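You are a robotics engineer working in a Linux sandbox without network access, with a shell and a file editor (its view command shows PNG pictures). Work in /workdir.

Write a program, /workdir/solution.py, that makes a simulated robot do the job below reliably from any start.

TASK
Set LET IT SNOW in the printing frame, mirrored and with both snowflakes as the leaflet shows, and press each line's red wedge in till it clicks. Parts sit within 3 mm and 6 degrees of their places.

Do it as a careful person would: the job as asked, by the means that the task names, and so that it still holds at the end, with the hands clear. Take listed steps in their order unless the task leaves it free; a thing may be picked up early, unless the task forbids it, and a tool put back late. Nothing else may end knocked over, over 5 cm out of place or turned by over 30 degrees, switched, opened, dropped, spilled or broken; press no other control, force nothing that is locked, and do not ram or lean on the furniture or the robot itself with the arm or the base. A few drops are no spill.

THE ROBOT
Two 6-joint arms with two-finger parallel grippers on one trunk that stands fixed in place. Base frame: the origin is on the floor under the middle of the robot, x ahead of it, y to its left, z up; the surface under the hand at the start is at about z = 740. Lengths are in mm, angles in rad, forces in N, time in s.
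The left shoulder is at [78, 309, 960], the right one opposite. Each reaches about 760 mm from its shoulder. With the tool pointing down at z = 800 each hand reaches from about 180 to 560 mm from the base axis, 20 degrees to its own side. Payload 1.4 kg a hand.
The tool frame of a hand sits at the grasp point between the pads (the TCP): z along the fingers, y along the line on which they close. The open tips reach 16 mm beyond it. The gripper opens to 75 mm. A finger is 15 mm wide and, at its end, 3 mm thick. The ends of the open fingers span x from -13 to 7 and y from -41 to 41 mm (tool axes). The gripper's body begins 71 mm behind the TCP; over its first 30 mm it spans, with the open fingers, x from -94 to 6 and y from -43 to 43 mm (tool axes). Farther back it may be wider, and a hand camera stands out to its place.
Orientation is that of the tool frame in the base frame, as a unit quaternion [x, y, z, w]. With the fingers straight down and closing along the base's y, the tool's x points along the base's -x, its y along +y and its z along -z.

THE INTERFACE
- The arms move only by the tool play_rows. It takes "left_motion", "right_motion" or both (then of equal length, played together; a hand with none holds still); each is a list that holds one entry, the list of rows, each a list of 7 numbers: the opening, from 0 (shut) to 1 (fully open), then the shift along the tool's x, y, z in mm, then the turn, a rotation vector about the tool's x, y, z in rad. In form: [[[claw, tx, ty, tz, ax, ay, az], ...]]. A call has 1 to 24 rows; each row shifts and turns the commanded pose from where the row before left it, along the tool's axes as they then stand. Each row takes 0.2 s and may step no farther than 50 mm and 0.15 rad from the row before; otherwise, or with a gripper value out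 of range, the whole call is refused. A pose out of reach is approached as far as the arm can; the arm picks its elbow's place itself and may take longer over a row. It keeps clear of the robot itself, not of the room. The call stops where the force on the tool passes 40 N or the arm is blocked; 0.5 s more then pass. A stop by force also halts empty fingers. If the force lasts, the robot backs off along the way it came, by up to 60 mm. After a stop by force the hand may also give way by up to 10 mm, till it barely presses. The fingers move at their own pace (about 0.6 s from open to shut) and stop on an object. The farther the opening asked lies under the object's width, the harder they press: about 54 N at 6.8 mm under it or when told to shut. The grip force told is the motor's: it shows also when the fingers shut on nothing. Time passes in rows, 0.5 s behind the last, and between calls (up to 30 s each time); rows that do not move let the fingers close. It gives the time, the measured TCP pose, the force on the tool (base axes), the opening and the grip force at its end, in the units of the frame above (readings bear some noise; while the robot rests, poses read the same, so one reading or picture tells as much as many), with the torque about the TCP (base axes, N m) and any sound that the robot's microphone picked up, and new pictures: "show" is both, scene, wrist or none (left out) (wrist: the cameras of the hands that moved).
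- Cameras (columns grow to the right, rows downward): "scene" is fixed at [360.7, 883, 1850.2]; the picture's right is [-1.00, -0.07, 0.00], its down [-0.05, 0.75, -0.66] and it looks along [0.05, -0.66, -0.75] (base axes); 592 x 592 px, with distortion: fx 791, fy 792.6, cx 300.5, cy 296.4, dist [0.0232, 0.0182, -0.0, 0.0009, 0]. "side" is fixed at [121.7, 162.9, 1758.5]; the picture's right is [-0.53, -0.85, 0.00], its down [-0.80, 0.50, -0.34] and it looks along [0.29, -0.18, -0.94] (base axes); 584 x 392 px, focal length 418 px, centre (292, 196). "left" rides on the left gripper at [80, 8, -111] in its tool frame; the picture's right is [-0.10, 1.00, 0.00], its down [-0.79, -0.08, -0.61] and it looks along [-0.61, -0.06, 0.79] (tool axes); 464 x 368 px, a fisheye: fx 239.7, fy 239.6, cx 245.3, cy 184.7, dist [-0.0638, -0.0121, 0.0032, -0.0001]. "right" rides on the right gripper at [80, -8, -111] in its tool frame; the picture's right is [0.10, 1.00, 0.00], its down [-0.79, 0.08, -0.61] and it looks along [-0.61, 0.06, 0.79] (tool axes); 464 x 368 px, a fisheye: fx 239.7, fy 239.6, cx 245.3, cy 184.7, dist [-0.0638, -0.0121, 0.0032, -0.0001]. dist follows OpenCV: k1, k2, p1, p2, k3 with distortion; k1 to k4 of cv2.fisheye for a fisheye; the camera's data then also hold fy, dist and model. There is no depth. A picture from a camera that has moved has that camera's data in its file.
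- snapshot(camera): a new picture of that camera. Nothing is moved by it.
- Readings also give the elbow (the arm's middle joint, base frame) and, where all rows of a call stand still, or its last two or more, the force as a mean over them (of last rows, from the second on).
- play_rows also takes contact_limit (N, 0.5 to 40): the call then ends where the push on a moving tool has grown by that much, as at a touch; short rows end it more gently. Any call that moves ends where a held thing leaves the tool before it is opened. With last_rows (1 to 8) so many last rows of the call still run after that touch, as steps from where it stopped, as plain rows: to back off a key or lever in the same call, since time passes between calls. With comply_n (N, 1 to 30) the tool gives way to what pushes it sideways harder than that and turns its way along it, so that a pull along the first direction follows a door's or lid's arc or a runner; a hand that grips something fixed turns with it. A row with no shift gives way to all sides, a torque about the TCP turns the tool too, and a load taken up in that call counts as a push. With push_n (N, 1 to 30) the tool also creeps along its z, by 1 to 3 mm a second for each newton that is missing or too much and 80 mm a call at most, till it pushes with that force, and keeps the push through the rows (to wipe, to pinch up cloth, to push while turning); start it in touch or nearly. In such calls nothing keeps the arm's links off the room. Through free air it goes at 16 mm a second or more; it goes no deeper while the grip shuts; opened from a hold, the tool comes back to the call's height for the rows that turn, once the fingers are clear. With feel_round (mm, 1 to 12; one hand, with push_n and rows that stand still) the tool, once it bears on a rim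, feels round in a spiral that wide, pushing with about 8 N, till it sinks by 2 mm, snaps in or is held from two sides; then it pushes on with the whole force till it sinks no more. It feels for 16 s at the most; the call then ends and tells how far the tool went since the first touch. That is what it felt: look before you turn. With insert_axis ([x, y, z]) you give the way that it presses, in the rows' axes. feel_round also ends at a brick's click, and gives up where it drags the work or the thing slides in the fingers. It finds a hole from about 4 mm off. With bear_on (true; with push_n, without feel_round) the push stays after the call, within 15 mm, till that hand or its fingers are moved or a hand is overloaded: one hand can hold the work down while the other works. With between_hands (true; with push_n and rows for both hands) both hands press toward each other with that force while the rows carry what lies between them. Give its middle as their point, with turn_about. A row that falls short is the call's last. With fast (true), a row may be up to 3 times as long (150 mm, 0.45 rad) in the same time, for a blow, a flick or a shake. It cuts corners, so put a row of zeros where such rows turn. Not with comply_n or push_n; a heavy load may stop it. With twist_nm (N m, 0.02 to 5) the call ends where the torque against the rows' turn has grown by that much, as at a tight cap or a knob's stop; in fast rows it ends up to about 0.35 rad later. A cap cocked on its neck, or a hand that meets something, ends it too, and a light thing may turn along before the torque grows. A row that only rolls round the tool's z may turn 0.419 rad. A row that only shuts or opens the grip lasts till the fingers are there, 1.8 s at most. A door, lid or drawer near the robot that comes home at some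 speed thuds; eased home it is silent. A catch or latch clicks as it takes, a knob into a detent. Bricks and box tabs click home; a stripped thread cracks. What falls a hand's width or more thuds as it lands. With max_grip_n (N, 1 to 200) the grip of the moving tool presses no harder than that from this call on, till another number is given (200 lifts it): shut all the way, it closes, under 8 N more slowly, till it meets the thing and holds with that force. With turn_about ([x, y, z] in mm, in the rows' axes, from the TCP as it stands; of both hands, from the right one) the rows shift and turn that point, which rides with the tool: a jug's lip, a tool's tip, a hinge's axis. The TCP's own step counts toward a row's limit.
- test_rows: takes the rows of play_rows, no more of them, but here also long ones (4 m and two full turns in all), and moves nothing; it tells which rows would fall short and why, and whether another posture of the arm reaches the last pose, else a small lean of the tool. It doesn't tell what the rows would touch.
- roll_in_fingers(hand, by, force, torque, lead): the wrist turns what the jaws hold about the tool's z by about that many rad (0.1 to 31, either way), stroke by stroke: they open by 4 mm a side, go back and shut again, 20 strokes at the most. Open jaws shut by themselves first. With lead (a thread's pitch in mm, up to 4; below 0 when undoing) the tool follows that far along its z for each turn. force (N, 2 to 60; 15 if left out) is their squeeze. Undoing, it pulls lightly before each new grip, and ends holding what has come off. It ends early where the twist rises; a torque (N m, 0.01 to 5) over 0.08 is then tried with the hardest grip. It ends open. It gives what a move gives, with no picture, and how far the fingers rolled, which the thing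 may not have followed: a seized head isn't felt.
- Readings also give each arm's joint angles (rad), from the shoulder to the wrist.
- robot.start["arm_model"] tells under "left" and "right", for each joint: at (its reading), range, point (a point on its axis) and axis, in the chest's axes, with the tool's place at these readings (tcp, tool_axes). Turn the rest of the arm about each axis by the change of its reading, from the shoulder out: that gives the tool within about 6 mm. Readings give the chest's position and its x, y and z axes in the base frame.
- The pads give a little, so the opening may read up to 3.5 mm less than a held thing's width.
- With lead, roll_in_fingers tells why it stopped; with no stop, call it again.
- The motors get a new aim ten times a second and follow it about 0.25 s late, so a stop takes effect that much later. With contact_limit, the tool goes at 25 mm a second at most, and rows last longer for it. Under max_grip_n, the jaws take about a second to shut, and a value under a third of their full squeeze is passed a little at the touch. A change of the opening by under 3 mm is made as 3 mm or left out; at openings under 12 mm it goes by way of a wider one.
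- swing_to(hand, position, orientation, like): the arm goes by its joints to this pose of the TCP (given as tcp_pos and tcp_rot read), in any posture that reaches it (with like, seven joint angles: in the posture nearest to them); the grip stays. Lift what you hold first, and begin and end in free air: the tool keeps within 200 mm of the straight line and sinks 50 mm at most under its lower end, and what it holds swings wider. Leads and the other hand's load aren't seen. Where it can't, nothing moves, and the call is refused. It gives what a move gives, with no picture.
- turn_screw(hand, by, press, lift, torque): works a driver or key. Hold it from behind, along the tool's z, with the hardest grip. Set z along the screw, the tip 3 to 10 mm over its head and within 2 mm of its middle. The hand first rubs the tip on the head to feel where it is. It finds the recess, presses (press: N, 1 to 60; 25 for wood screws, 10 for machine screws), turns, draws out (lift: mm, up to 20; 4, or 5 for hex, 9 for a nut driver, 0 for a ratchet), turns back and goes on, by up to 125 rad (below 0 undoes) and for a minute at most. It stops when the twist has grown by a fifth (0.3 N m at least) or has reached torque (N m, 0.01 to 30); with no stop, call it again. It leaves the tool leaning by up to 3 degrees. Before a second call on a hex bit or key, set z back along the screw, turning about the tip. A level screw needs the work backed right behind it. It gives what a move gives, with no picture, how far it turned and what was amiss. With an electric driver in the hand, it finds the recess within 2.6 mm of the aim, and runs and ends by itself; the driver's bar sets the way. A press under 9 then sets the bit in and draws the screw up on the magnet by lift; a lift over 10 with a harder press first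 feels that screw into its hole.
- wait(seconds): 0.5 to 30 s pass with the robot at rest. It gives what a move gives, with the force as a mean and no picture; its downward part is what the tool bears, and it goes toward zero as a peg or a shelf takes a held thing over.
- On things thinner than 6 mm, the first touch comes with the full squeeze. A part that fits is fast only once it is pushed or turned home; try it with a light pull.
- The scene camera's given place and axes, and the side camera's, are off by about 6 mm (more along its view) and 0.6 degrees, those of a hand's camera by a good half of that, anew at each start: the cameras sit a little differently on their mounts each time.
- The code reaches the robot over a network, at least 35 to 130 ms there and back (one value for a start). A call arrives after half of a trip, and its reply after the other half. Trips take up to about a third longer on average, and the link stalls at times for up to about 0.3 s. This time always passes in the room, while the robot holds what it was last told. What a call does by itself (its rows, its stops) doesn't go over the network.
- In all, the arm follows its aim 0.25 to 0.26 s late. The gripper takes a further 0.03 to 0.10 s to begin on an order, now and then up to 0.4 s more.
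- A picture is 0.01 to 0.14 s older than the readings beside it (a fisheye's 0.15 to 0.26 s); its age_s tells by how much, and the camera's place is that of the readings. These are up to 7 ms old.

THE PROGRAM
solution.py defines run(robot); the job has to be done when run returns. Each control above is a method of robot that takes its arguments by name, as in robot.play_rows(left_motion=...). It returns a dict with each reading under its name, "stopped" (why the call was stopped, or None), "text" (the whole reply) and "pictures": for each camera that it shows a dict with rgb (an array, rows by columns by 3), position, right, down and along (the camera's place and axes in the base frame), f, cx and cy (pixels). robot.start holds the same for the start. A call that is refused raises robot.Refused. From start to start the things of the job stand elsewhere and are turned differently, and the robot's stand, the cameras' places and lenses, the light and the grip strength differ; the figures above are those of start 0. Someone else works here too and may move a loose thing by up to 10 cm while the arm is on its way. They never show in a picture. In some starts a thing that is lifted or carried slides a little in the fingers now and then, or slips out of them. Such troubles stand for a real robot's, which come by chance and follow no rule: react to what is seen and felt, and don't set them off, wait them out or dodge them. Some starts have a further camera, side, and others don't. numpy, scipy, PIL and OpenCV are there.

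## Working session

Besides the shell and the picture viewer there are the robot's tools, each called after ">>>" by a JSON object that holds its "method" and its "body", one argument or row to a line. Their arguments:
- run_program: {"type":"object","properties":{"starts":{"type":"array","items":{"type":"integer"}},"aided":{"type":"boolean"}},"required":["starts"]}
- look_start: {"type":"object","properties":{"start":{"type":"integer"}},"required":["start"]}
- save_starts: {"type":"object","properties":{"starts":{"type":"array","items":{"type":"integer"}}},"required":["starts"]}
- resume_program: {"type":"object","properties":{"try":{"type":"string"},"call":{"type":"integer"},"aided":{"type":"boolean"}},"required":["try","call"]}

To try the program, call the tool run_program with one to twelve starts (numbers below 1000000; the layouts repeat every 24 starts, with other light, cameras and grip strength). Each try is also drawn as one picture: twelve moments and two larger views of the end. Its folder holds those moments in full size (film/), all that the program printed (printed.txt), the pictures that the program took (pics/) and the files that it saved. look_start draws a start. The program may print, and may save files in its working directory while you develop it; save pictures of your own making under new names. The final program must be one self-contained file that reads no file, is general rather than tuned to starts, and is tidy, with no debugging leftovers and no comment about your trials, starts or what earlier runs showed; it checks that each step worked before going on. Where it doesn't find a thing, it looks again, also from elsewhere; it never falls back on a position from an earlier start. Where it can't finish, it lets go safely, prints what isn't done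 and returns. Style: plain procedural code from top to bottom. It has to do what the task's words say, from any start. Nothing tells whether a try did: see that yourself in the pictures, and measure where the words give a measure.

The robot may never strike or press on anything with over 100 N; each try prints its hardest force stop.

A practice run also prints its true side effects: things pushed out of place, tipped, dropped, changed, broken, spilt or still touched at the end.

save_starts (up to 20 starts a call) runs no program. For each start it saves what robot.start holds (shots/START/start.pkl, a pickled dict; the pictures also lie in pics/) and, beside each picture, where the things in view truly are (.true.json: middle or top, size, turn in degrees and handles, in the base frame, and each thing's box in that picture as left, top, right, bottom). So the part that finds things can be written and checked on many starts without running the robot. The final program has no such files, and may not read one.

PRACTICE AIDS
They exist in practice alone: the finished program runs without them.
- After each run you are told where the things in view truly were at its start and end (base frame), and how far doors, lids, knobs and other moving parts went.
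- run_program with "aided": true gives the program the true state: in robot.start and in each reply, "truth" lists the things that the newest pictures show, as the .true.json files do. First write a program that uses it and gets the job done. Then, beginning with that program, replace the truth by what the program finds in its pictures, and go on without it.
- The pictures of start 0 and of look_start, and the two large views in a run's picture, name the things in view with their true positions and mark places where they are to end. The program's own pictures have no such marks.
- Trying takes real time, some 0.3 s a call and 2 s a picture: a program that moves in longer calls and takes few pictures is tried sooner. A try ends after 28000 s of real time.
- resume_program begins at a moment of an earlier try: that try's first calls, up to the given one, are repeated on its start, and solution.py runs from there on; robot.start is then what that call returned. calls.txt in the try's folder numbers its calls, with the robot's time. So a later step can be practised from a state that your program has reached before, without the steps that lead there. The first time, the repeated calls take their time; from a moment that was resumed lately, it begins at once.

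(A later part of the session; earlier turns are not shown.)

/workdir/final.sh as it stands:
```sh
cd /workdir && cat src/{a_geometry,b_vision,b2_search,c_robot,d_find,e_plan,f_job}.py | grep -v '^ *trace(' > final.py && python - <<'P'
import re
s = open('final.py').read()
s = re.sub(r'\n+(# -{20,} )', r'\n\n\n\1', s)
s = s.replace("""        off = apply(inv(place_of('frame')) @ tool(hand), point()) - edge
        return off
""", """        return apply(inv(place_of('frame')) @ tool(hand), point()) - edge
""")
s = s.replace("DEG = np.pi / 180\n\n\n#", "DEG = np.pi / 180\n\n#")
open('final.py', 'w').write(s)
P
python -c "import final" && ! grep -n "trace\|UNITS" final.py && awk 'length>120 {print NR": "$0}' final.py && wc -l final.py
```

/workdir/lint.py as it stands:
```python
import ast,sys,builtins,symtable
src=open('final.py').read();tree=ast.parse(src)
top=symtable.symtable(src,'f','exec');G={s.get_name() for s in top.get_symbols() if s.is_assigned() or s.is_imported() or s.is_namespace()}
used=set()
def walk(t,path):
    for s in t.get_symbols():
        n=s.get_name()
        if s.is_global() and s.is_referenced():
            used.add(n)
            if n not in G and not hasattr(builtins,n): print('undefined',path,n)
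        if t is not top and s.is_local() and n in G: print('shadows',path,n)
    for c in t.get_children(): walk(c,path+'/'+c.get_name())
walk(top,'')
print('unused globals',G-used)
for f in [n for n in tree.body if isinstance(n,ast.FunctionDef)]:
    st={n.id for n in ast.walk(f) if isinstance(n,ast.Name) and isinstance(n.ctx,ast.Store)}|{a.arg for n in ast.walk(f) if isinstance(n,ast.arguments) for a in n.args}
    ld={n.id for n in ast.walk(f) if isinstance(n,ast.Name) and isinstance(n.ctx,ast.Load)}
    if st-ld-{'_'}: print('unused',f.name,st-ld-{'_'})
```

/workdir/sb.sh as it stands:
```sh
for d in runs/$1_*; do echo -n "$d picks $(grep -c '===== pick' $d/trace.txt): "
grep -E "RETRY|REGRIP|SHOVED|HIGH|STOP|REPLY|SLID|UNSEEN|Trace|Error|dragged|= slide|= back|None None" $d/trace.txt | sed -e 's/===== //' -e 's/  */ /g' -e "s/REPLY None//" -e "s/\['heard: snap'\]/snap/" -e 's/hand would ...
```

```bash
cd /workdir; bash sb.sh 031; for d in runs/031_*; do echo == $d; awk '/insert #/{p=1} /=====/{p=0} p' $d/trace.txt | grep -E "insert|edge|REGRIP|REPLY|RETRY|STOP" | grep -A9 "F \[.* \(8\|9\|1[0-9]\)\.[0-9] *\]" | cut -c1-110; done | head -130; grep -B12 -A6 "left the tool\|fingers are empty" runs/017_start25/trace.txt | cut -c1-150 | head -50
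```

```text
runs/031_start160 picks 18: [279] SLID 1.7;[289] REPLY stopped in row 6 (right hand): the arm was blocked; the commanded pose is now ;[523] REPLY stopped in row 7 (right hand): the arm was blocked (hand on something outside);[535] REGRIP 2.3 [ 1.22 -0.25 -0.07 -0.47 -0.71 0.03];[538] REPLY stopped in row 7 (right hand): the arm was blocked; the commanded pose is now ;
runs/031_start166 picks 22: [77] slide frame left [-170.24 -14.79 0. 0. 0. 0. ] [0.63];[90] dragged 22.8 [ 5.3 -2.2 -3.6] [22.19 2.9 6.35 0.06 -5.04 0.99];[322] SLID 2.6;[365]  snap;[643] REGRIP 1.2 [ 0.23 -0.29 0.65 -0.01 -0.08 0.08];[651] REGRIP 0.6 [-0.08 -0.28 0.48 -0.01 0.02 -0.02];[652] RETRY;[670]  snap;
runs/031_start167 picks 16: [240]  snap;[449]  snap;
runs/031_start168 picks 17: [165] RETRY pick;[288]  snap;[486]  snap;
runs/031_start169 picks 21: [281]  snap;[382] RETRY pick;[590]  snap;
runs/031_start170 picks 15: [68] SLID 2.2;[239]  snap;[259] SLID 2.0;[418] SLID 1.4;[450]  snap;
runs/031_start171 picks 14: [239]  snap;[434]  snap;
runs/031_start172 picks 17: [63] slide tray 1 right [-111.72 162.23 0. 0. 0. 15. ] [1.33];[75] dragged 3.1 [ 0. -0.2 -0.8] [ 0.23 -1.11 -0.87 0.11 -0.2 -0.69];[327] REGRIP 2.7 [-1.27 0.37 -0.31 -0.03 -0.04 0.01];[329]  snap;[539] REGRIP 2.5 [ 0.84 -0.72 0.72 -0.35 -0.34 0. ];[541]  snap;[547] back tray 1 [176.5 -78.3 -0.23];[577] dragged 2.9 [-3.9 -1.1 -0.3] [-3.32 5.65 -0.49 0.64 0.03 0.14];[589] back tray 1 [ 6.28 -3.86 -0. ];
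== runs/031_start160
[288] edge [ 5.31  1.35 -5.47] [ 0.19 -1.5  -0.18] F [-0.38  1.11 13.9 ]
[289] REPLY stopped in row 6 (right hand): the arm was blocked; the commanded pose is now the measured one ['h
[290] edge [-0.06  2.03 -2.25] [ 0.51 -0.3  -0.44] F [-0.61 -0.49  1.3 ]
[292] edge [-0.46  1.32 -2.23] [ 0.52 -0.3  -0.53] F [-2.03 -1.67 -0.5 ]
[514] insert # over -0.8 entry -1.4 tilt 41 [ 0.48  1.08  0.9   0.46 -0.2  -0.44]
[518] edge [-2.51  2.61 15.96] [ 8.15 -0.11 -0.12] F [-2.13 -2.17 -0.9 ]
[519] edge [-0.67  2.33  5.  ] [ 8.13 -0.18 -0.08] F [-0.21 -0.5   0.3 ]
[521] edge [-1.99 -0.96  0.5 ] [ 0.64 -0.4  -0.11] F [3.54 2.55 2.2 ]
[522] edge [-0.59 -1.09 -2.18] [ 0.29 -0.45 -0.06] F [-3.41 -0.75 10.6 ]
[523] REPLY stopped in row 7 (right hand): the arm was blocked (hand on something outside); the commanded pose
[524] edge [-2.15 -0.51  0.58] [ 0.39  0.12 -0.25] F [-1.02 -1.08 -0.5 ]
[524] edge [-2.15 -0.51  0.58] [ 0.39  0.12 -0.25] F [-1.02 -1.08 -0.5 ]
[535] REGRIP 2.3 [ 1.22 -0.25 -0.07 -0.47 -0.71  0.03]
[537] edge [ 1.92  0.84 -2.74] [ 0.65 -1.07  0.1 ] F [0.4  0.09 9.3 ]
[538] REPLY stopped in row 7 (right hand): the arm was blocked; the commanded pose is now the measured one ['h
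[539] edge [-2.55  0.69 -0.85] [ 0.94 -0.01 -0.16] F [ 0.5  -0.01  0.9 ]
[541] edge [-2.77 -0.13 -0.99] [ 0.94 -0.03 -0.25] F [ 2.13  1.87 -0.6 ]
== runs/031_start166
[361] edge [-3.03  0.81 -4.49] [ 0.27  0.31 -0.15] F [ 1.18 -0.31 11.1 ]
[362] edge [-3.56  0.37 -6.66] [ 0.32  0.45 -0.12] F [ 0.57 -0.92 15.2 ]
[363] edge [-2.07  0.56 -2.55] [ 0.3   0.07 -0.11] F [ 2.15 -0.09  1.7 ]
[363] edge [-2.07  0.56 -2.55] [ 0.3   0.07 -0.11] F [ 2.15 -0.09  1.7 ]
[365] REPLY None ['heard: snap']
[365] edge [-1.66  1.53 -2.2 ] [ 0.58  0.01 -0.15] F [ 0.46 -0.21 -0.4 ]
[628] insert # over 1.6 entry -1.5 tilt 0 [-0.45  0.84  1.22  1.07 -0.14  0.03]
[632] edge [-2.25  3.94 14.78] [7.84 0.18 0.09] F [-0.1   0.72 -0.8 ]
[633] edge [-2.17  3.6   4.98] [7.72 0.04 0.07] F [ 0.32  0.25 -0.1 ]
[635] edge [-1.39  0.25 -1.11] [ 0.5  -0.02 -0.16] F [-0.16  0.37  4.4 ]
[636] edge [-1.26  1.34 -3.03] [ 0.76 -0.03 -0.07] F [-0.26  0.1   7.9 ]
[637] edge [-1.11  1.96 -4.34] [ 0.77 -0.09 -0.05] F [ 0.47  0.43 14.2 ]
[638] edge [-1.37  2.37 -5.77] [ 0.84  0.   -0.06] F [ 0.51 -0.65 16.9 ]
[639] edge [-0.77  1.88 -1.86] [ 0.76 -0.17 -0.13] F [-1.3   0.95  3.3 ]
[639] edge [-0.77  1.88 -1.86] [ 0.76 -0.17 -0.13] F [-1.3   0.95  3.3 ]
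[643] REGRIP 1.2 [ 0.23 -0.29  0.65 -0.01 -0.08  0.08]
[645] edge [-1.02  1.73 -3.66] [ 0.78 -0.11 -0.02] F [0.6  0.38 7.8 ]
[646] edge [-1.33  2.29 -4.8 ] [ 0.78 -0.05 -0.08] F [-1.11 -0.94 13.5 ]
[647] edge [-1.41  2.33 -5.88] [ 0.84 -0.04 -0.06] F [ 1.66 -0.03 17.3 ]
[648] edge [-0.79  1.56 -2.03] [ 0.79 -0.19 -0.06] F [-0.36  0.06  2.5 ]
[648] edge [-0.79  1.56 -2.03] [ 0.79 -0.19 -0.06] F [-0.36  0.06  2.5 ]
[651] REGRIP 0.6 [-0.08 -0.28  0.48 -0.01  0.02 -0.02]
[652] RETRY
[660] insert # over 1.0 entry -1.3 tilt 0 [-0.55  0.87  1.19  1.12  0.14  0.13]
[664] edge [-0.65  4.28 15.11] [ 8.02 -0.11 -0.01] F [ 0.77  0.75 -0.5 ]
[665] edge [-2.45  4.28  5.04] [7.9  0.11 0.01] F [ 3.44  0.1  -0.5 ]
[667] edge [-1.26 -0.18 -1.52] [ 0.03 -0.17  0.04] F [1.66 0.03 2.7 ]
[668] edge [-0.99 -0.26 -3.23] [ 0.2  -0.19 -0.05] F [0.19 0.68 8.1 ]
[669] edge [-1.52 -0.05 -4.48] [ 0.27 -0.09 -0.05] F [ 1.59 -0.6  12.3 ]
[670] REPLY None ['heard: snap']
[670] edge [-1.34 -0.02 -6.53] [ 0.33 -0.17 -0.07] F [ 1.75 -0.02 15.4 ]
[671] edge [-0.7  -0.43 -2.82] [ 0.24 -0.34 -0.1 ] F [-0.33 -0.73  1.1 ]
[673] edge [-0.97 -0.23 -2.17] [ 0.16 -0.28 -0.02] F [-2.18 -0.23 -0.4 ]
== runs/031_start167
[236] edge [-2.56  0.36 -2.73] [-0.05  0.37  0.09] F [-0.5  -0.02 13.1 ]
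[237] edge [-2.18  0.16 -3.25] [-0.1   0.3   0.06] F [-2.53  0.69 18.4 ]
[238] edge [-2.54  1.06 -1.84] [0.08 0.32 0.07] F [-0.89 -0.34  0.7 ]
[238] edge [-2.54  1.06 -1.84] [0.08 0.32 0.07] F [-0.89 -0.34  0.7 ]
[240] REPLY None ['heard: snap']
[240] edge [-2.54  1.61 -1.57] [0.25 0.28 0.07] F [-1.16 -1.05  0.1 ]
[441] insert # over -1.5 entry -1.0 tilt 10 [-0.69  0.91  1.09  0.91 -0.01  0.66]
[445] edge [-1.    3.76 15.43] [ 7.9   0.02 -0.29] F [-2.18 -1.81 -0.6 ]
[446] edge [0.76 2.67 7.18] [ 7.69 -0.28 -0.27] F [-2.54 -0.79  1.4 ]
[448] edge [-0.9   0.15  0.64] [ 0.06 -0.4   0.21] F [1.87 1.52 1.9 ]
[449] REPLY None ['heard: snap']
[449] edge [-1.03 -0.28 -1.58] [ 0.2  -0.47  0.2 ] F [-1.17 -1.55  8.4 ]
[450] edge [-1.35  0.24 -0.5 ] [ 0.28 -0.38  0.2 ] F [-2.18 -1.81  0.1 ]
[452] edge [-2.29  0.64  0.24] [ 0.34 -0.19  0.21] F [-1.15 -1.05  0.4 ]
== runs/031_start168
[286] edge [-3.86  0.94 -2.42] [0.57 0.63 0.1 ] F [1.12 0.34 8.2 ]
[287] edge [-4.32  0.69 -3.59] [0.56 0.8  0.12] F [-1.19  0.16 14.  ]
[288] REPLY None ['heard: snap']
[288] edge [-5.18  0.53 -5.61] [0.57 1.   0.29] F [ 0.11  0.09 17.8 ]
[289] edge [-2.71  1.38 -1.87] [0.75 0.42 0.34] F [ 1.34 -1.17  1.8 ]
[291] edge [-2.38  0.2  -1.45] [0.58 0.38 0.43] F [-0.76  0.84  0.3 ]
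[474] insert # over -3.1 entry -0.7 tilt 19 [ 0.61  0.89  1.13  0.77 -0.06 -0.57]
[480] edge [-1.52  4.2  15.94] [7.97 0.41 0.06] F [ 1.66 -1.11  0.  ]
[481] edge [-2.81  3.68  5.68] [7.91 0.55 0.05] F [ 2.59 -1.66  1.5 ]
[483] edge [-0.06 -0.21 -2.1 ] [ 0.38  0.12 -0.7 ] F [ 1.94 -0.6   1.9 ]
[484] edge [-1.2  -0.03 -3.31] [ 0.44  0.4  -0.52] F [ 2.38 -1.37  7.1 ]
[485] edge [-2.32  0.28 -4.21] [ 0.46  0.58 -0.45] F [ 1.25 -0.93 14.7 ]
[486] REPLY None ['heard: snap']
[486] edge [-3.47 -0.11 -6.19] [ 0.55  0.88 -0.53] F [ 1.17 -1.24 16.7 ]
[487] edge [ 0.33 -0.14 -3.17] [ 0.71  0.22 -0.74] F [ 3.66 -1.    1.8 ]
[489] edge [ 0.51 -0.55 -2.94] [ 0.63  0.15 -0.77] F [-0.53  0.57 -0.4 ]
== runs/031_start169
[280] edge [-2.07 -0.2  -2.04] [ 0.12 -0.1   0.34] F [-0.66  0.64  8.9 ]
[281] REPLY None ['heard: snap']
[281] edge [-2.04 -0.73 -3.62] [ 0.11 -0.06  0.39] F [-0.08 -0.21 12.8 ]
[282] edge [-0.51 -0.51 -2.06] [ 0.31 -0.25  0.5 ] F [-1.99  2.03  2.5 ]
[284] edge [-0.43 -0.74 -1.78] [ 0.27 -0.31  0.51] F [-1.63  1.36  0.4 ]
[580] insert # over -0.2 entry -0.8 tilt 10 [ 0.51  0.6   1.63  0.68  0.02 -0.6 ]
[585] edge [-1.77  4.49 13.98] [8.32 0.41 0.17] F [-0.48  1.44 -0.7 ]
[586] edge [-3.19  2.74  4.28] [7.76 0.1  0.26] F [ 0.23 -0.82 -0.5 ]
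[588] edge [-2.15  0.44 -0.44] [0.52 0.26 0.03] F [ 1.45 -0.62  3.  ]
[589] edge [-2.67  0.75 -1.41] [ 0.57  0.37 -0.02] F [1.66 0.67 8.7 ]
[590] REPLY None ['heard: snap']
[590] edge [-4.24  1.35 -3.2 ] [0.44 0.56 0.18] F [ 0.04 -0.81 11.3 ]
[591] edge [-3.42  2.   -1.55] [0.57 0.36 0.17] F [ 0.92 -0.98  2.6 ]
[593] edge [-3.47  2.05 -1.34] [0.58 0.39 0.17] F [-0.77  0.46 -0.4 ]
== runs/031_start170
[238] edge [-2.45  0.61 -1.64] [-0.13  0.37 -0.43] F [-1.35 -0.87  9.4 ]
[239] REPLY None ['heard: snap']
[239] edge [-3.09  0.52 -3.34] [-0.05  0.5  -0.27] F [-0.36 -0.02 12.1 ]
[240] edge [-1.98  1.25 -1.8 ] [ 0.15  0.27 -0.22] F [-0.33 -0.74  0.4 ]
[242] edge [-1.79  1.45 -1.61] [ 0.18  0.25 -0.19] F [0.36 0.52 0.4 ]
[440] insert # over -1.4 entry -1.2 tilt 10 [-0.63  0.87  1.15  0.95 -0.14  0.02]
[446] edge [-1.19  4.37 16.78] [ 8.02 -0.01 -0.03] F [-4.07  0.88  0.2 ]
[447] edge [-1.42  4.3   7.65] [ 7.9   0.11 -0.05] F [-2.81  1.08  1.6 ]
[449] edge [-1.    0.09  0.58] [ 0.4  -0.07 -0.06] F [0.25 0.68 5.4 ]
[450] REPLY None ['heard: snap']
[450] edge [-0.53  1.44 -1.7 ] [ 0.55 -0.1  -0.19] F [-2.83  0.72  7.2 ]
[451] edge [-1.12  0.98 -0.18] [ 0.53  0.03 -0.15] F [-1.45  0.57  0.6 ]
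== runs/031_start171
[433] edge [-3.27 -0.42 -0.83] [0.14 0.51 0.  ] F [2.28 0.45 8.6 ]
[434] REPLY None ['heard: snap']
[434] edge [-3.77 -0.73 -2.34] [0.09 0.66 0.03] F [ 0.13 -0.38 12.7 ]
[435] edge [-2.77  0.01 -1.24] [0.24 0.48 0.  ] F [2.27 0.76 1.7 ]
[437] edge [-2.73  0.09 -1.19] [0.27 0.47 0.11] F [-0.09 -0.35  0.3 ]
== runs/031_start172
[319] edge [-2.93 -0.28 -1.23] [-0.04  0.53  0.01] F [-0.18 -0.84  9.9 ]
[320] edge [-3.29 -0.37 -1.58] [-0.07  0.59  0.  ] F [-0.49 -0.4  13.3 ]
[321] edge [-3.77 -0.34 -2.1 ] [-0.04  0.7  -0.01] F [-0.67 -0.87 20.4 ]
[322] edge [-2.44 -0.11 -0.06] [ 0.03  0.43 -0.04] F [ 2.23 -0.59  2.2 ]
[322] edge [-2.44 -0.11 -0.06] [ 0.03  0.43 -0.04] F [ 2.23 -0.59  2.2 ]
[327] REGRIP 2.7 [-1.27  0.37 -0.31 -0.03 -0.04  0.01]
[329] REPLY None ['heard: snap']
[329] edge [-1.92  0.17 -2.3 ] [0.01 0.42 0.06] F [ 0.18 -0.47  9.2 ]
[330] edge [-1.55  0.21 -1.32] [0.08 0.36 0.19] F [ 1.48 -1.77  0.8 ]
[332] edge [-1.65  0.5  -1.27] [0.08 0.33 0.15] F [0.13 0.39 0.  ]
[525] insert # over -0.9 entry -1.0 tilt 20 [-0.24  0.46  1.88  0.46  0.16  0.8 ]
[496] ident [374.41 -20.28 739.07] []
[496] ident [372.97 -81.58 741.28] [('_', 0.05, 0.59, 0, (1.0))]
[496] ===== pick _ _22 right 4.6
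[499] ident [ 423.18 -160.56  743.41] [('_', 0.02, 0.69, 179, (1.0)), ('_', 0.02, 0.69, 179, (1.0)), ('_', 0.02, 0.69, 89, (1.0)), ('_', 0.03, 0.69, 8
[499] part _22 0.69 (0.02, (1.6), ([ 0.89, -0.66,  2.71,  1.05,  1.37, -0.04]))
[501] part _22 0.53 (0.03, (1.5), ([-0.24, -1.1 ,  0.07,  0.51,  0.31,  0.14]))
[501] pick off [  2.79   1.04 -19.46   0.14  -0.47   0.51]
[506] part _22 0.53 (0.03, (34.2), ([-5.48, -0.69,  4.93,  0.12, -5.83,  0.23]))
[506] pick off [ 4.63  0.39  4.95  0.16 -0.19  0.05]
[511] part _22 0.62 (0.02, (9.6), ([-0.33,  0.87,  1.59, -0.19, -3.9 ,  0.53]))
[511] pick off [ 0.77 -0.51  0.29 -0.16  0.77  0.26]
[512] width 22.8 [-0.84  0.    0.25 -0.   -0.77  0.  ]
[513] REPLY stopped in row 3 (right hand): the held thing left the tool; the commanded pose is now the measured one []
[513] STOP stopped in row 3 (right hand): the held thing left the tool; the commanded pose is now the measured one
[518] find frame [(0.91)] ((14.4), ([ 0.14, -1.07, -2.61,  0.38,  0.03, -0.1 ]))
[518] plate frame ((0.91), (2.6), ([-0.12, -1.4 , -2.15,  0.01,  0.19, -0.05]))
[518] part O13 0.8 (0.03, (1.3), ([ 0.28,  2.95,  3.6 ,  0.08,  0.55, -0.23]))
[518] ident [ 418.45 -165.66  743.53] [('_', 0.03, 0.62, 179, (1.0)), ('_', 0.03, 0.62, 0, (1.0))]
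[518] ident [ 548.36 -120.48  744.82] []
[518] ident [374.46 -30.99 726.45] []
```

```bash
cd /workdir && bash final.sh && cp final.py solution.py && python lint.py | grep -v shadows; grep -n "open(\|pickle\|truth\|start [0-9]\|print(" solution.py; sed -n '/the job$/,$p' solution.py | sed -n 1,225p
```

```text
2021 final.py
unused globals {'draw_sign', 'grasp', 'run'}
2011:            print(f'Not done: line {line + 1} from place {place + 1} on' + (', and line 2.' if line == 0 else '.'))
2018:            print('Not done: a tray is not back in its place.')
2021:        print('Not done: a wedge has come loose again.')
# ---------------------------------------------------------------- the job

def rise(hand):
    """Goes straight up till the fingers, and a part in them, are clear of all that stands on the table."""
    glide(hand, raised(tool(hand), max(TABLE + 75 - tool(hand)[2, 3], 5)), 8)


def release(hand, opening):
    try:
        ease(hand)
    finally:
        set_fingers(hand, opening)


def let_go(hand, opening):
    ARMS[hand]['held'] = None
    release(hand, opening)
    rise(hand)


def close_in(hand, name, G):
    """Lowers the open fingers around a part while watching it. Tells whether they have got to the grasp G."""
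    allowed = np.array([1.5, 2, 1.1, 2 * DEG, 2.5 * DEG, 2.5 * DEG])
    glide(hand, raised(place_of(name) @ G, 20), 8)
    for attempt in range(5):
        if not see_part(hand, snap(hand), name):
            break
        off = miss(hand, place_of(name) @ G, (0, 0, 16))
        if (abs(off) < (1.2 + 0.2 * attempt) * allowed).all():
            return True
        if abs(off[:3]).max() > 3.5:
            glide(hand, place_of(name) @ G, 4)
        settle(hand, place_of(name) @ G, allowed)
    return False


def pick(hand, name, G):
    """Takes a loose part with the grasp G. Tells whether it is held; one that isn't where it was is searched for."""
    arm, kind = ARMS[hand], THINGS[name]['kind']
    arm['claw'] = opening_for(kind, G) / 75
    swing(hand, raised(place_of(name) @ G, HOVER))
    pic = snap(hand)
    read = name_part(hand, pic, place_of(name)[:3, 3])
    if read not in (name, None):
        return False
    if not read and not see_part(hand, pic, name):
        return lose(name)
    if not close_in(hand, name, G):
        rise(hand)
        return lose(name)
    square = pose(level_axes(G))
    held = inv(place_of(name) @ square) @ tool(hand)
    arm['grip'] = inv(square @ pose(ry(np.arctan2(held[2, 0], -held[0, 0])) @ DOWN, held[:3, 3] * [1, 0, 1]))
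    set_fingers(hand, 0, max_grip_n=40)
    if abs(arm['opening'] + 1 - (opening_for(kind, G) - 19)) > 3:
        let_go(hand, opening_for(kind, G))
        return lose(name)
    arm['held'], THINGS[name]['where'] = name, 'held'
    rise(hand)
    return True


def set_down(hand, T):
    """Puts the held part down at a resting place, unless a look from above shows that something has changed."""
    arm, name = ARMS[hand], ARMS[hand]['held']
    kind, before = THINGS[name]['kind'], set(parts('loose'))
    swing(hand, raised(T, HOVER) @ inv(arm['grip']))
    pic = snap(hand)
    see_held(hand, pic)
    take_stock(hand, pic, T[:3, 3], 70)
    if set(parts('loose')) - before:
        return
    goal, foot = T @ inv(arm['grip']), apply(arm['grip'], (0, 0, -height(kind)))
    glide(hand, raised(goal, 6))
    for push in (1.5, 3, 4.5):
        follow(hand, [bearing(hand, raised(goal, 6 - 6 * share), foot, [0, 0, -push * share])
                      for share in np.linspace(0 if push < 2 else 0.9, 1, 5)[1:]], False)
        if (tool(hand) @ arm['grip'])[2, 3] < T[2, 3] + 1.5:
            break
    note(name, kind, levelled(tool(hand) @ arm['grip'], T[2, 3]), (2, 0.05))
    let_go(hand, opening_for(kind, inv(arm['grip'])))
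    if not see_part(hand, snap(hand), name):
        lose(name)


def grip_higher(hand):
    """Shuts the open fingers higher up on a part that stands in its slot, so that their tips clear the frame."""
    arm = ARMS[hand]
    lift = max(-apply(inv(arm['grip']), FINGER)[:, 2].min() - 5.5, 0)
    goal = raised(tool(hand), lift)
    glide(hand, goal, 1)
    settle(hand, goal, np.array([1.5, 2, 0.8, 2 * DEG, 2.5 * DEG, 2.5 * DEG]))
    arm['grip'] = arm['grip'] @ shift(0, 0, miss(hand, goal, (0, 0, 16))[2] - lift)
    set_fingers(hand, 0, max_grip_n=40)


def insert(hand, line, seat, side):
    """Sets the held part in its seat: leans it, dips its low edge into the slot, sweeps that to the wall, rights
    the part and lowers it. Then slides it up to its neighbour, or presses the wedge till it clicks.
    Tells whether it went in; if not, it stays in the hand."""
    arm, name, clicks = ARMS[hand], ARMS[hand]['held'], STATE['clicks']
    kind, edge = THINGS[name]['kind'], low_edge(seat, side)[:3, 3]
    over = overhang(kind, seat, inv(arm['grip'])) if set_parts(line) else -9
    first, last = free_end(line) - WIDTH[kind] / 2 - max(over, 0), WIDTH[kind] / 2 - SLOT_END[line]
    cramped = free_end(line) + SLOT_END[line] < WIDTH[kind] - 2.5
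    entry = (first - 4 if cramped else max(first - 6, (first + last) / 2, last - 1)) - seat[0, 3]
    lowered = (entry, 0, 0, 0, 0, 0.5, 3)

    def point():
        return apply(arm['grip'] @ inv(seat), edge)

    def goal(*stage):
        return place_of('frame') @ slot_pose(seat, side, *stage) @ inv(arm['grip'])

    def edge_now():
        """How far the low edge is along from its seat, across, and over the slot's floor."""
        return apply(inv(place_of('frame')) @ tool(hand), point()) - edge

    def press(start, *legs):
        """Moves through stages of (along, gap, rise, lean) and a push (along, to the wall, down), in so many rows."""
        path = []
        for rows, *end in legs:
            for stage in np.linspace(start, end, rows + 1)[1:]:
                push = place_of('frame')[:3, :3] @ (stage[4:] * [1, side, -1])
                path.append(bearing(hand, goal(*stage[:4]), point(), push))
            start = end
        follow(hand, path, False)
        return start

    def line_up():
        swing(hand, goal(entry, 4.5, HOVER + 10, LEAN))
        pic, was = snap(hand), place_of('frame')
        see_held(hand, pic)
        if not find_plate(hand, pic, 'frame') or apart(was, place_of('frame')) > 20:
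            return False
        glide(hand, goal(entry, 4.5, 28, LEAN), 8)
        if not see_plate(hand, snap(hand), 'frame'):
            return False
        glide(hand, goal(entry, 4.5, 15, LEAN), 4)
        allowed = np.array([1.1 if kind == '#' else 1.6, 1.5, 2, 1.5 * DEG, 2 * DEG, 0.7 * DEG])
        for attempt in range(4):
            settle(hand, goal(entry, 4.5, 15, LEAN), allowed, point())
            pic = snap(hand)
            see_held(hand, pic)
            if not see_plate(hand, pic, 'frame'):
                return False
            if (abs(miss(hand, goal(entry, 4.5, 15, LEAN), point())) < (1.3 + 0.2 * attempt) * allowed).all():
                return True
        return False

    def shove():
        """Pushes the line up from over the frame's top, as it has slid into this part's way."""
        press((entry, 4.5, 15, LEAN, 0, 0, 0), (2, entry, 4.5, 13, LEAN, 0, 0, 0), (8, 0, 4.5, 13, LEAN, 2.5, 0, 0))
        for other in set_parts(line):
            THINGS[other]['seat'][0, 3] = THINGS[other]['packed']

    def lower():
        stage = press((entry, 4.5, 15, LEAN, 0, 0, 0), (5, entry, 4.5, 8, LEAN, 0, 0, 1.5))
        if edge_now()[2] > 10.2:
            return False
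        press(stage, (5, entry, 0, 7.5, LEAN, 0, 3, 1.5), (7, entry, 0, 4.5, 2 * DEG, 0, 2, 2), (4, *lowered))
        return see_plate(hand, snap(hand), 'frame') and edge_now()[2] < (8 if kind == '#' else 3.5)

    def slide_up():
        end, push = (0, 2.5) if over < -0.5 else (-over - 2, 0)
        press(lowered, (2, entry, 0.3, 0, 0, 0, 0, 1), (5, end, 0.3, 0, 0, push, 0, 1))
        along, _, lift = edge_now()
        if lift > 3.5:
            press((along, 0.3, lift, 0, 0, 0, 0), (4, along - 1, 0.3, 0, 0, 0, 0, 2))
        return edge_now()[2] < 5.5

    def press_home():
        """Presses the wedge ever harder till it clicks, and opens the fingers; without a click it is taken anew."""
        stage = lowered
        # The robot may take this push for a blocked arm, and stop.
        with suppress(InterruptedError):
            for push in (9, 14, 19):
                if STATE['clicks'] == clicks:
                    stage = press(stage, (4, entry, 0, 0, 0, 0, 0, push))
        ease(hand)
        if STATE['clicks'] > clicks or edge_now()[2] < 5:
            release(hand, 42)
            if STATE['clicks'] == clicks:
                grip_higher(hand)
        return STATE['clicks'] > clicks

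    if not line_up():
        done = False
    elif cramped:
        done = shove()
    elif kind == '#':
        done = lower() and (press_home() or press_home())
    else:
        done = lower() and slide_up()
    if not done:
        ease(hand)
        rise(hand)
        return False
    packed, seat = seat[0, 3], shift(min(edge_now()[0], 0), 0, 0) @ seat
    end = seat[0, 3] + WIDTH[kind] / 2
    for other in sorted(set_parts(line), key=lambda n: THINGS[n]['seat'][0, 3]):
        half = WIDTH[THINGS[other]['kind']] / 2
        THINGS[other]['seat'][0, 3] = max(THINGS[other]['seat'][0, 3], end + half)
        end = THINGS[other]['seat'][0, 3] + half
    THINGS[name].update(where='set', seat=seat, packed=packed)
    let_go(hand, 42)
    loosen('frame', (0.3, 0.002))
    return True


def see_set(hand, pic, name):
    """Checks that a part stands in its slot, and measures how far along."""
    expected = part_view(hand, name)
    fit = track_part(hand, pic, name, expected, np.diag(np.array([3, 0.4, 0.4, DEG, DEG, DEG]) ** 2))
    if fit:
        seat = THINGS[name]['seat']
        seat[0, 3] = min(seat[0, 3] + seat[0, 0] * between(expected, fit[0])[0], THINGS[name]['packed'] + 0.5)
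    return bool(fit)


def check_set(hand, name):
    """Looks whether the part that was just let go stands in its slot; if no view shows it there, it is searched for."""
    pic = snap(hand)
    if see_plate(hand, pic, 'frame') and see_set(hand, pic, name):
        return
```

```bash
cd /workdir && grep -n '^\s*#\|"""' final.py | cut -c1-135 | sed -n 1,175p
```

```text
1:"""Sets LET IT SNOW in the printing frame and locks each line with its wedge.
5:"""
15:# ---------------------------------------------------------------- the job and its things
17:# Each line from its first place to its last: '*' is a snowflake, '_' the space and '#' the wedge.
24:# A wedge's foot is so much narrower on each side, and tapers over that height.
27:# The frame's and the trays' origins are in the middle of their tops. Lines run from the frame's +x to its -x.
40:    """A part's height without its raised sign. Its origin is in the middle of that top face."""
44:# ---------------------------------------------------------------- poses
88:    """The shift and rotation vector, in A's axes, that lead from A to B."""
101:# ---------------------------------------------------------------- the arms' kinematics
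110:# The front, half the length and the top of the shelf that carries the arms, and points of the tool that have to
111:# keep off it: on the fingers, the gripper's body, the camera and its line of sight.
124:    """The tool's pose at the angles q: base, shoulder, elbow, wrist pitch, wrist side and roll."""
135:    """The angles for a tool pose, or for an array of them; for one too far, those of the arm stretched toward it."""
150:    """How far the tool keeps off the shelf on its way down to a pose, or to each of an array."""
158:    """How each joint shifts a point of the tool and turns the tool, in the base's axes."""
168:# ---------------------------------------------------------------- cameras
192:    """The directions in which pixels of a hand's camera look."""
205:    """How the points' pixels move as their owner, at T in the camera's axes, shifts and turns."""
211:    """Points along polylines, and the lines' directions there."""
224:    """Pixels of edge points, with unit vectors along and across the edge."""
236:# ---------------------------------------------------------------- the fingers in a hand's picture
245:    """Where the camera truly sits on the tool, and its blur, from (picture, opening) pairs that show the fingers."""
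276:    """The pixels that show the room: inside the lens's circle, and not the fingers of the tool at T."""
291:# ---------------------------------------------------------------- the frame and the trays, by their edges
298:    """The recesses of the frame or a tray: middle y, half length, half width and depth."""
315:    """How far rays from the eye go till they meet the frame or tray, and a number for the face that they meet."""
336:    """For each edge point in view, how well the faces around it explain the picture at each offset across it."""
345:        # Seen from low down, the far outline is easily taken for the edge of something behind it.
372:    """Moves a pose step onto the best offsets near it. Gives the step, its information and the share that fits."""
385:    """The frame's or a tray's pose in the camera's axes, its information and the share of edges that fit."""
408:# ---------------------------------------------------------------- the parts, by drawing them
411:    """The middle lines of a block's mirrored sign, seen from above."""
429:    """A block's sign as a picture of 20 pixels to the mm."""
437:# How yellow and how red a part's faces are, in light or shade: its sides across x and y, its top, and its sign.
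443:    """How yellow, how red and how bright pixels are."""
454:    """The part of a picture around some pixels, with fine x fine rays for each pixel of it."""
467:    """For each pixel, the shares of background and of the part's five faces, and the point of the part it shows."""
497:    """How like the large patch is a drawing of the part on the small one, for each place that this can slide to."""
525:    """Slides a drawing of the part over the picture by up to reach pixels. Gives the best pose and its likeness."""
537:    """Overlapping bumps on a count x count grid over an image."""
543:    """A part's pose in the camera's axes, its information and the share of the contrast that it leaves unexplained."""
583:# ---------------------------------------------------------------- searching pictures, seen from above
585:# The map of the table: its middle, its cells along each side and their size.
590:    """The level square of size x size cells around middle as the camera sees it, and the cells that it shows."""
605:    """The best places in a stack of score maps, at least spacing mm from each other: (score, layer, position)."""
616:    """How much more yellow and red than the table's wood the map's cells look at a height, and which are shown."""
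625:    """The map's cells at which some picture shows nothing but the table."""
635:    """Where the grey frame or brown trays seem to lie on the yellow table: (score, pose), best first."""
653:    """The places within 200 mm of middle at which something of a part's size stands out from what it rests on."""
668:    """How much of a part, at T in the camera's axes, lies in the clear pixels."""
679:    """The kind of part that stands near the point foot and its pose in the camera's axes, or None."""
711:# ---------------------------------------------------------------- what is known of the arms and the things
713:# An arm's true angles are its readings, plus a fixed offset, a part that wanders as it moves, backlash and sag.
719:# How far a command has to lead each joint to move it up or down against its friction, and the joints' stiffness.
723:# What a fit gets wrong of the frame's pose and of a tray's, whose rim's edges look much alike.
727:# STATE holds the filter's mean and covariance. A thing's 'where' is 'loose', 'held', 'set' or 'gone'.
745:    """The motors' angles: the coarse joint readings, refined by the reading of the tool's pose."""
755:    """How strongly the arm's weight turns each joint."""
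772:    """Enters the arms' readings. The more an arm has moved, the less is known of how its angles have wandered."""
787:    """The arm's true angles, as far as they are known."""
794:    """The tool's true pose, as far as it is known."""
804:    """What the arm will read at these true angles, with its backlash taken up that way."""
811:    """Enters a thing that rests level at the pose T, forgetting where it was before."""
835:    """The frame and the trays, as far as they are found."""
844:    """The covariance of what a fit gets wrong of a part at T in the camera's axes, mostly along the line of sight."""
852:    """A thing's expected pose in the camera's axes, how that depends on the unknowns, and its covariance."""
867:    """Updates the unknowns with a pose that was fitted under the expectation, and that fit's information."""
879:# ---------------------------------------------------------------- moving
882:    """Calls one of the robot's controls, and counts the clicks that it has heard. A pop undoes a click."""
890:    """The rows that lead through these commanded poses, none more than so many times a row's limit."""
903:    """Sends the arm through these commanded angles. Raises InterruptedError if the robot stops short of them."""
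919:    """How far each command has to lead its joint to move it that way; for no way, the middle of the dead band."""
925:    """Moves through a list of true angles, one to a row, with each command leading its joint by its friction."""
941:    """Poses along the straight line to goal, pace mm apart."""
952:    """Angles that carry the tool over a low arc to goal, with the wrist taking the way round that it can."""
972:    """Asks the robot whether the arm can swing through these poses without meeting its limits or the robot's body."""
987:    """How hard a tool pose, or each of an array, is for an arm: 0 if it is easy, infinite if it is out of range."""
1001:    """How far a point of the tool and the tool's turn are from the goal, in the goal's own level axes."""
1008:    """Axes with z up and y along the line on which the fingers close."""
1013:    """Nudges single joints past their friction till the tool is as near the goal as allowed."""
1039:    """The angles to ask for so that the tool, held up at T, presses on a point of it with that force."""
1045:    """Takes the push off the tool and leaves it where it is."""
1057:    """After a stop the commanded pose is uncertain; a swing to the present pose, in free air, fixes it again."""
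1070:    """Parks the other arm, so that this one has the table to itself."""
1076:# ---------------------------------------------------------------- looking
1083:    """A part's pose in the camera's axes."""
1095:    """The pixels in which neither the fingers nor other parts get in the way of this thing."""
1111:    """Fits the frame or a tray near where it is expected, and learns from that. Tells whether it is there."""
1121:    """Fits a part where it is expected, and where it looks most alike within the spread. Gives the likelier fit."""
1135:    """Fits a loose part near where it is expected, and learns from that. Tells whether it is there."""
1144:    """Measures how far the part has slid down in the fingers, by its shift across the line of sight."""
1160:# ---------------------------------------------------------------- finding the things
1175:    """How far points are outside the outline of the frame, a tray or a part; below zero inside."""
1186:    """The height at which a part stands there."""
1194:    """Searches a hand's picture for the frame or a tray, up to 160 mm from where it was thought to be."""
1210:        # The top and the foot of an end are easily taken for each other.
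1223:    """Reads the part that stands at a spot, and enters it unless it is known so. Gives its name, or None."""
1244:    """Checks the known parts that the picture shows within radius of middle, and reads those that are new."""
1260:    """Points a hand's camera at target, as steeply as it can, from that far around. Gives the hand and its picture."""
1281:    """Looks at the frame or a tray from so many sides, and at the parts in a tray. Tells whether it was found."""
1293:    """Takes pictures of the whole table from all cameras. Gives each with its camera's pose and its clear pixels."""
1315:    """The places at which most pictures show the frame or a tray, best first."""
1331:    """Finds the frame and both trays with their parts. Tells whether the frame was found."""
1353:    """Looks for parts around a place, from several sides."""
1364:    """Forgets a part that isn't where it should be, and searches around there."""
1370:    """Searches for a missing kind of part: where such parts were last, and then all around the frame and the trays."""
1378:# ---------------------------------------------------------------- planning
1380:# A part enters its slot leaning by LEAN, so that one lower edge dips in first and can be swept to the slot's wall.
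1382:# The height from which a hand comes down, and the cost of putting a part down to take it anew.
1385:# A finger's outline, seen from the side.
1390:    """The tool's pose in a part's axes, with the fingertips 8.5 mm under its top face."""
1408:    """A part's pose in the frame's axes when its line is packed."""
1419:    """Where along its slot the parts of a line that are set so far end."""
1428:    """A part's pose with its low edge that far along from its seat, off the wall on that side and over the floor."""
1434:    """How far the fingers stand out from a part toward the part that is set before it."""
1445:    """The ways into a seat, as (pose, side to lean to), and the cost of each with each grasp."""
1459:    """Poses on free, flat spots in and between the trays at which a part can be put down, and how tight each is."""
1475:        # The plain space is hard to see on the table's wood.
1481:    """The resting places of a part, and what it costs to take it from each to its seat."""
1489:    """The cost of what stands near the open fingers at this grasp of a thing."""
1503:    """The cheapest way to start a loose part toward its seat: (cost, hand, grasp)."""
1521:    """Where the held part goes next: (cost, pose in the frame, side to lean to) or (cost, resting place, 0)."""
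1536:    """How hard the rest of the job is to reach with the frame or a tray at each of these poses."""
1562:    """The poses through which the frame or a tray slides for each step (x, y, turn), and which paths are free."""
1576:    """The tool's poses, in the axes of the frame or a tray, that straddle one of its walls, and the opening for it."""
1587:    """The cheapest of these paths of the frame or a tray that a hand can lead it along: (hand, pinch, path)."""
1599:# ---------------------------------------------------------------- the job
1602:    """Goes straight up till the fingers, and a part in them, are clear of all that stands on the table."""
1620:    """Lowers the open fingers around a part while watching it. Tells whether they have got to the grasp G."""
1636:    """Takes a loose part with the grasp G. Tells whether it is held; one that isn't where it was is searched for."""
1662:    """Puts the held part down at a resting place, unless a look from above shows that something has changed."""
1685:    """Shuts the open fingers higher up on a part that stands in its slot, so that their tips clear the frame."""
1696:    """Sets the held part in its seat: leans it, dips its low edge into the slot, sweeps that to the wall, rights
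1698:    Tells whether it went in; if not, it stays in the hand."""
1714:        """How far the low edge is along from its seat, across, and over the slot's floor."""
1718:        """Moves through stages of (along, gap, rise, lean) and a push (along, to the wall, down), in so many rows."""
1750:        """Pushes the line up from over the frame's top, as it has slid into this part's way."""
1771:        """Presses the wedge ever harder till it clicks, and opens the fingers; without a click it is taken anew."""
1773:        # The robot may take this push for a blocked arm, and stop.
1810:    """Checks that a part stands in its slot, and measures how far along."""
1820:    """Looks whether the part that was just let go stands in its slot; if no view shows it there, it is searched for."""
1832:    """Finds the frame again, and the parts that are set in a line."""
1843:    """Pinches a wall of the frame or a tray, slides it over the table along the path, and looks where it is.
1844:    The pose that a tray first came from is kept as its home."""
1878:    """Slides the frame or a tray whose hardship is over that to an easier place. Tells whether there was one."""
1895:    """Slides the tray that came from this pose back to it. Tells whether it is there."""
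1914:    """After a stop: rises clear, and looks for the part if it has left the fingers."""
1929:    """Takes a step of the job, and recovers if the robot stops it. Gives what the step gives, or None if stopped."""
1938:    """Picks up the loose part of a kind that is easiest to bring to a seat. Gives False if there is none to reach."""
1952:    """Brings the held part into its seat, or to where it can be taken in a better way. Gives False if it can't."""
1970:    """Brings a part of the right kind into a place of a line. Tells whether it is there."""
1994:    """Puts the held part down at the free place that is easiest to reach, or else where it was taken."""
```

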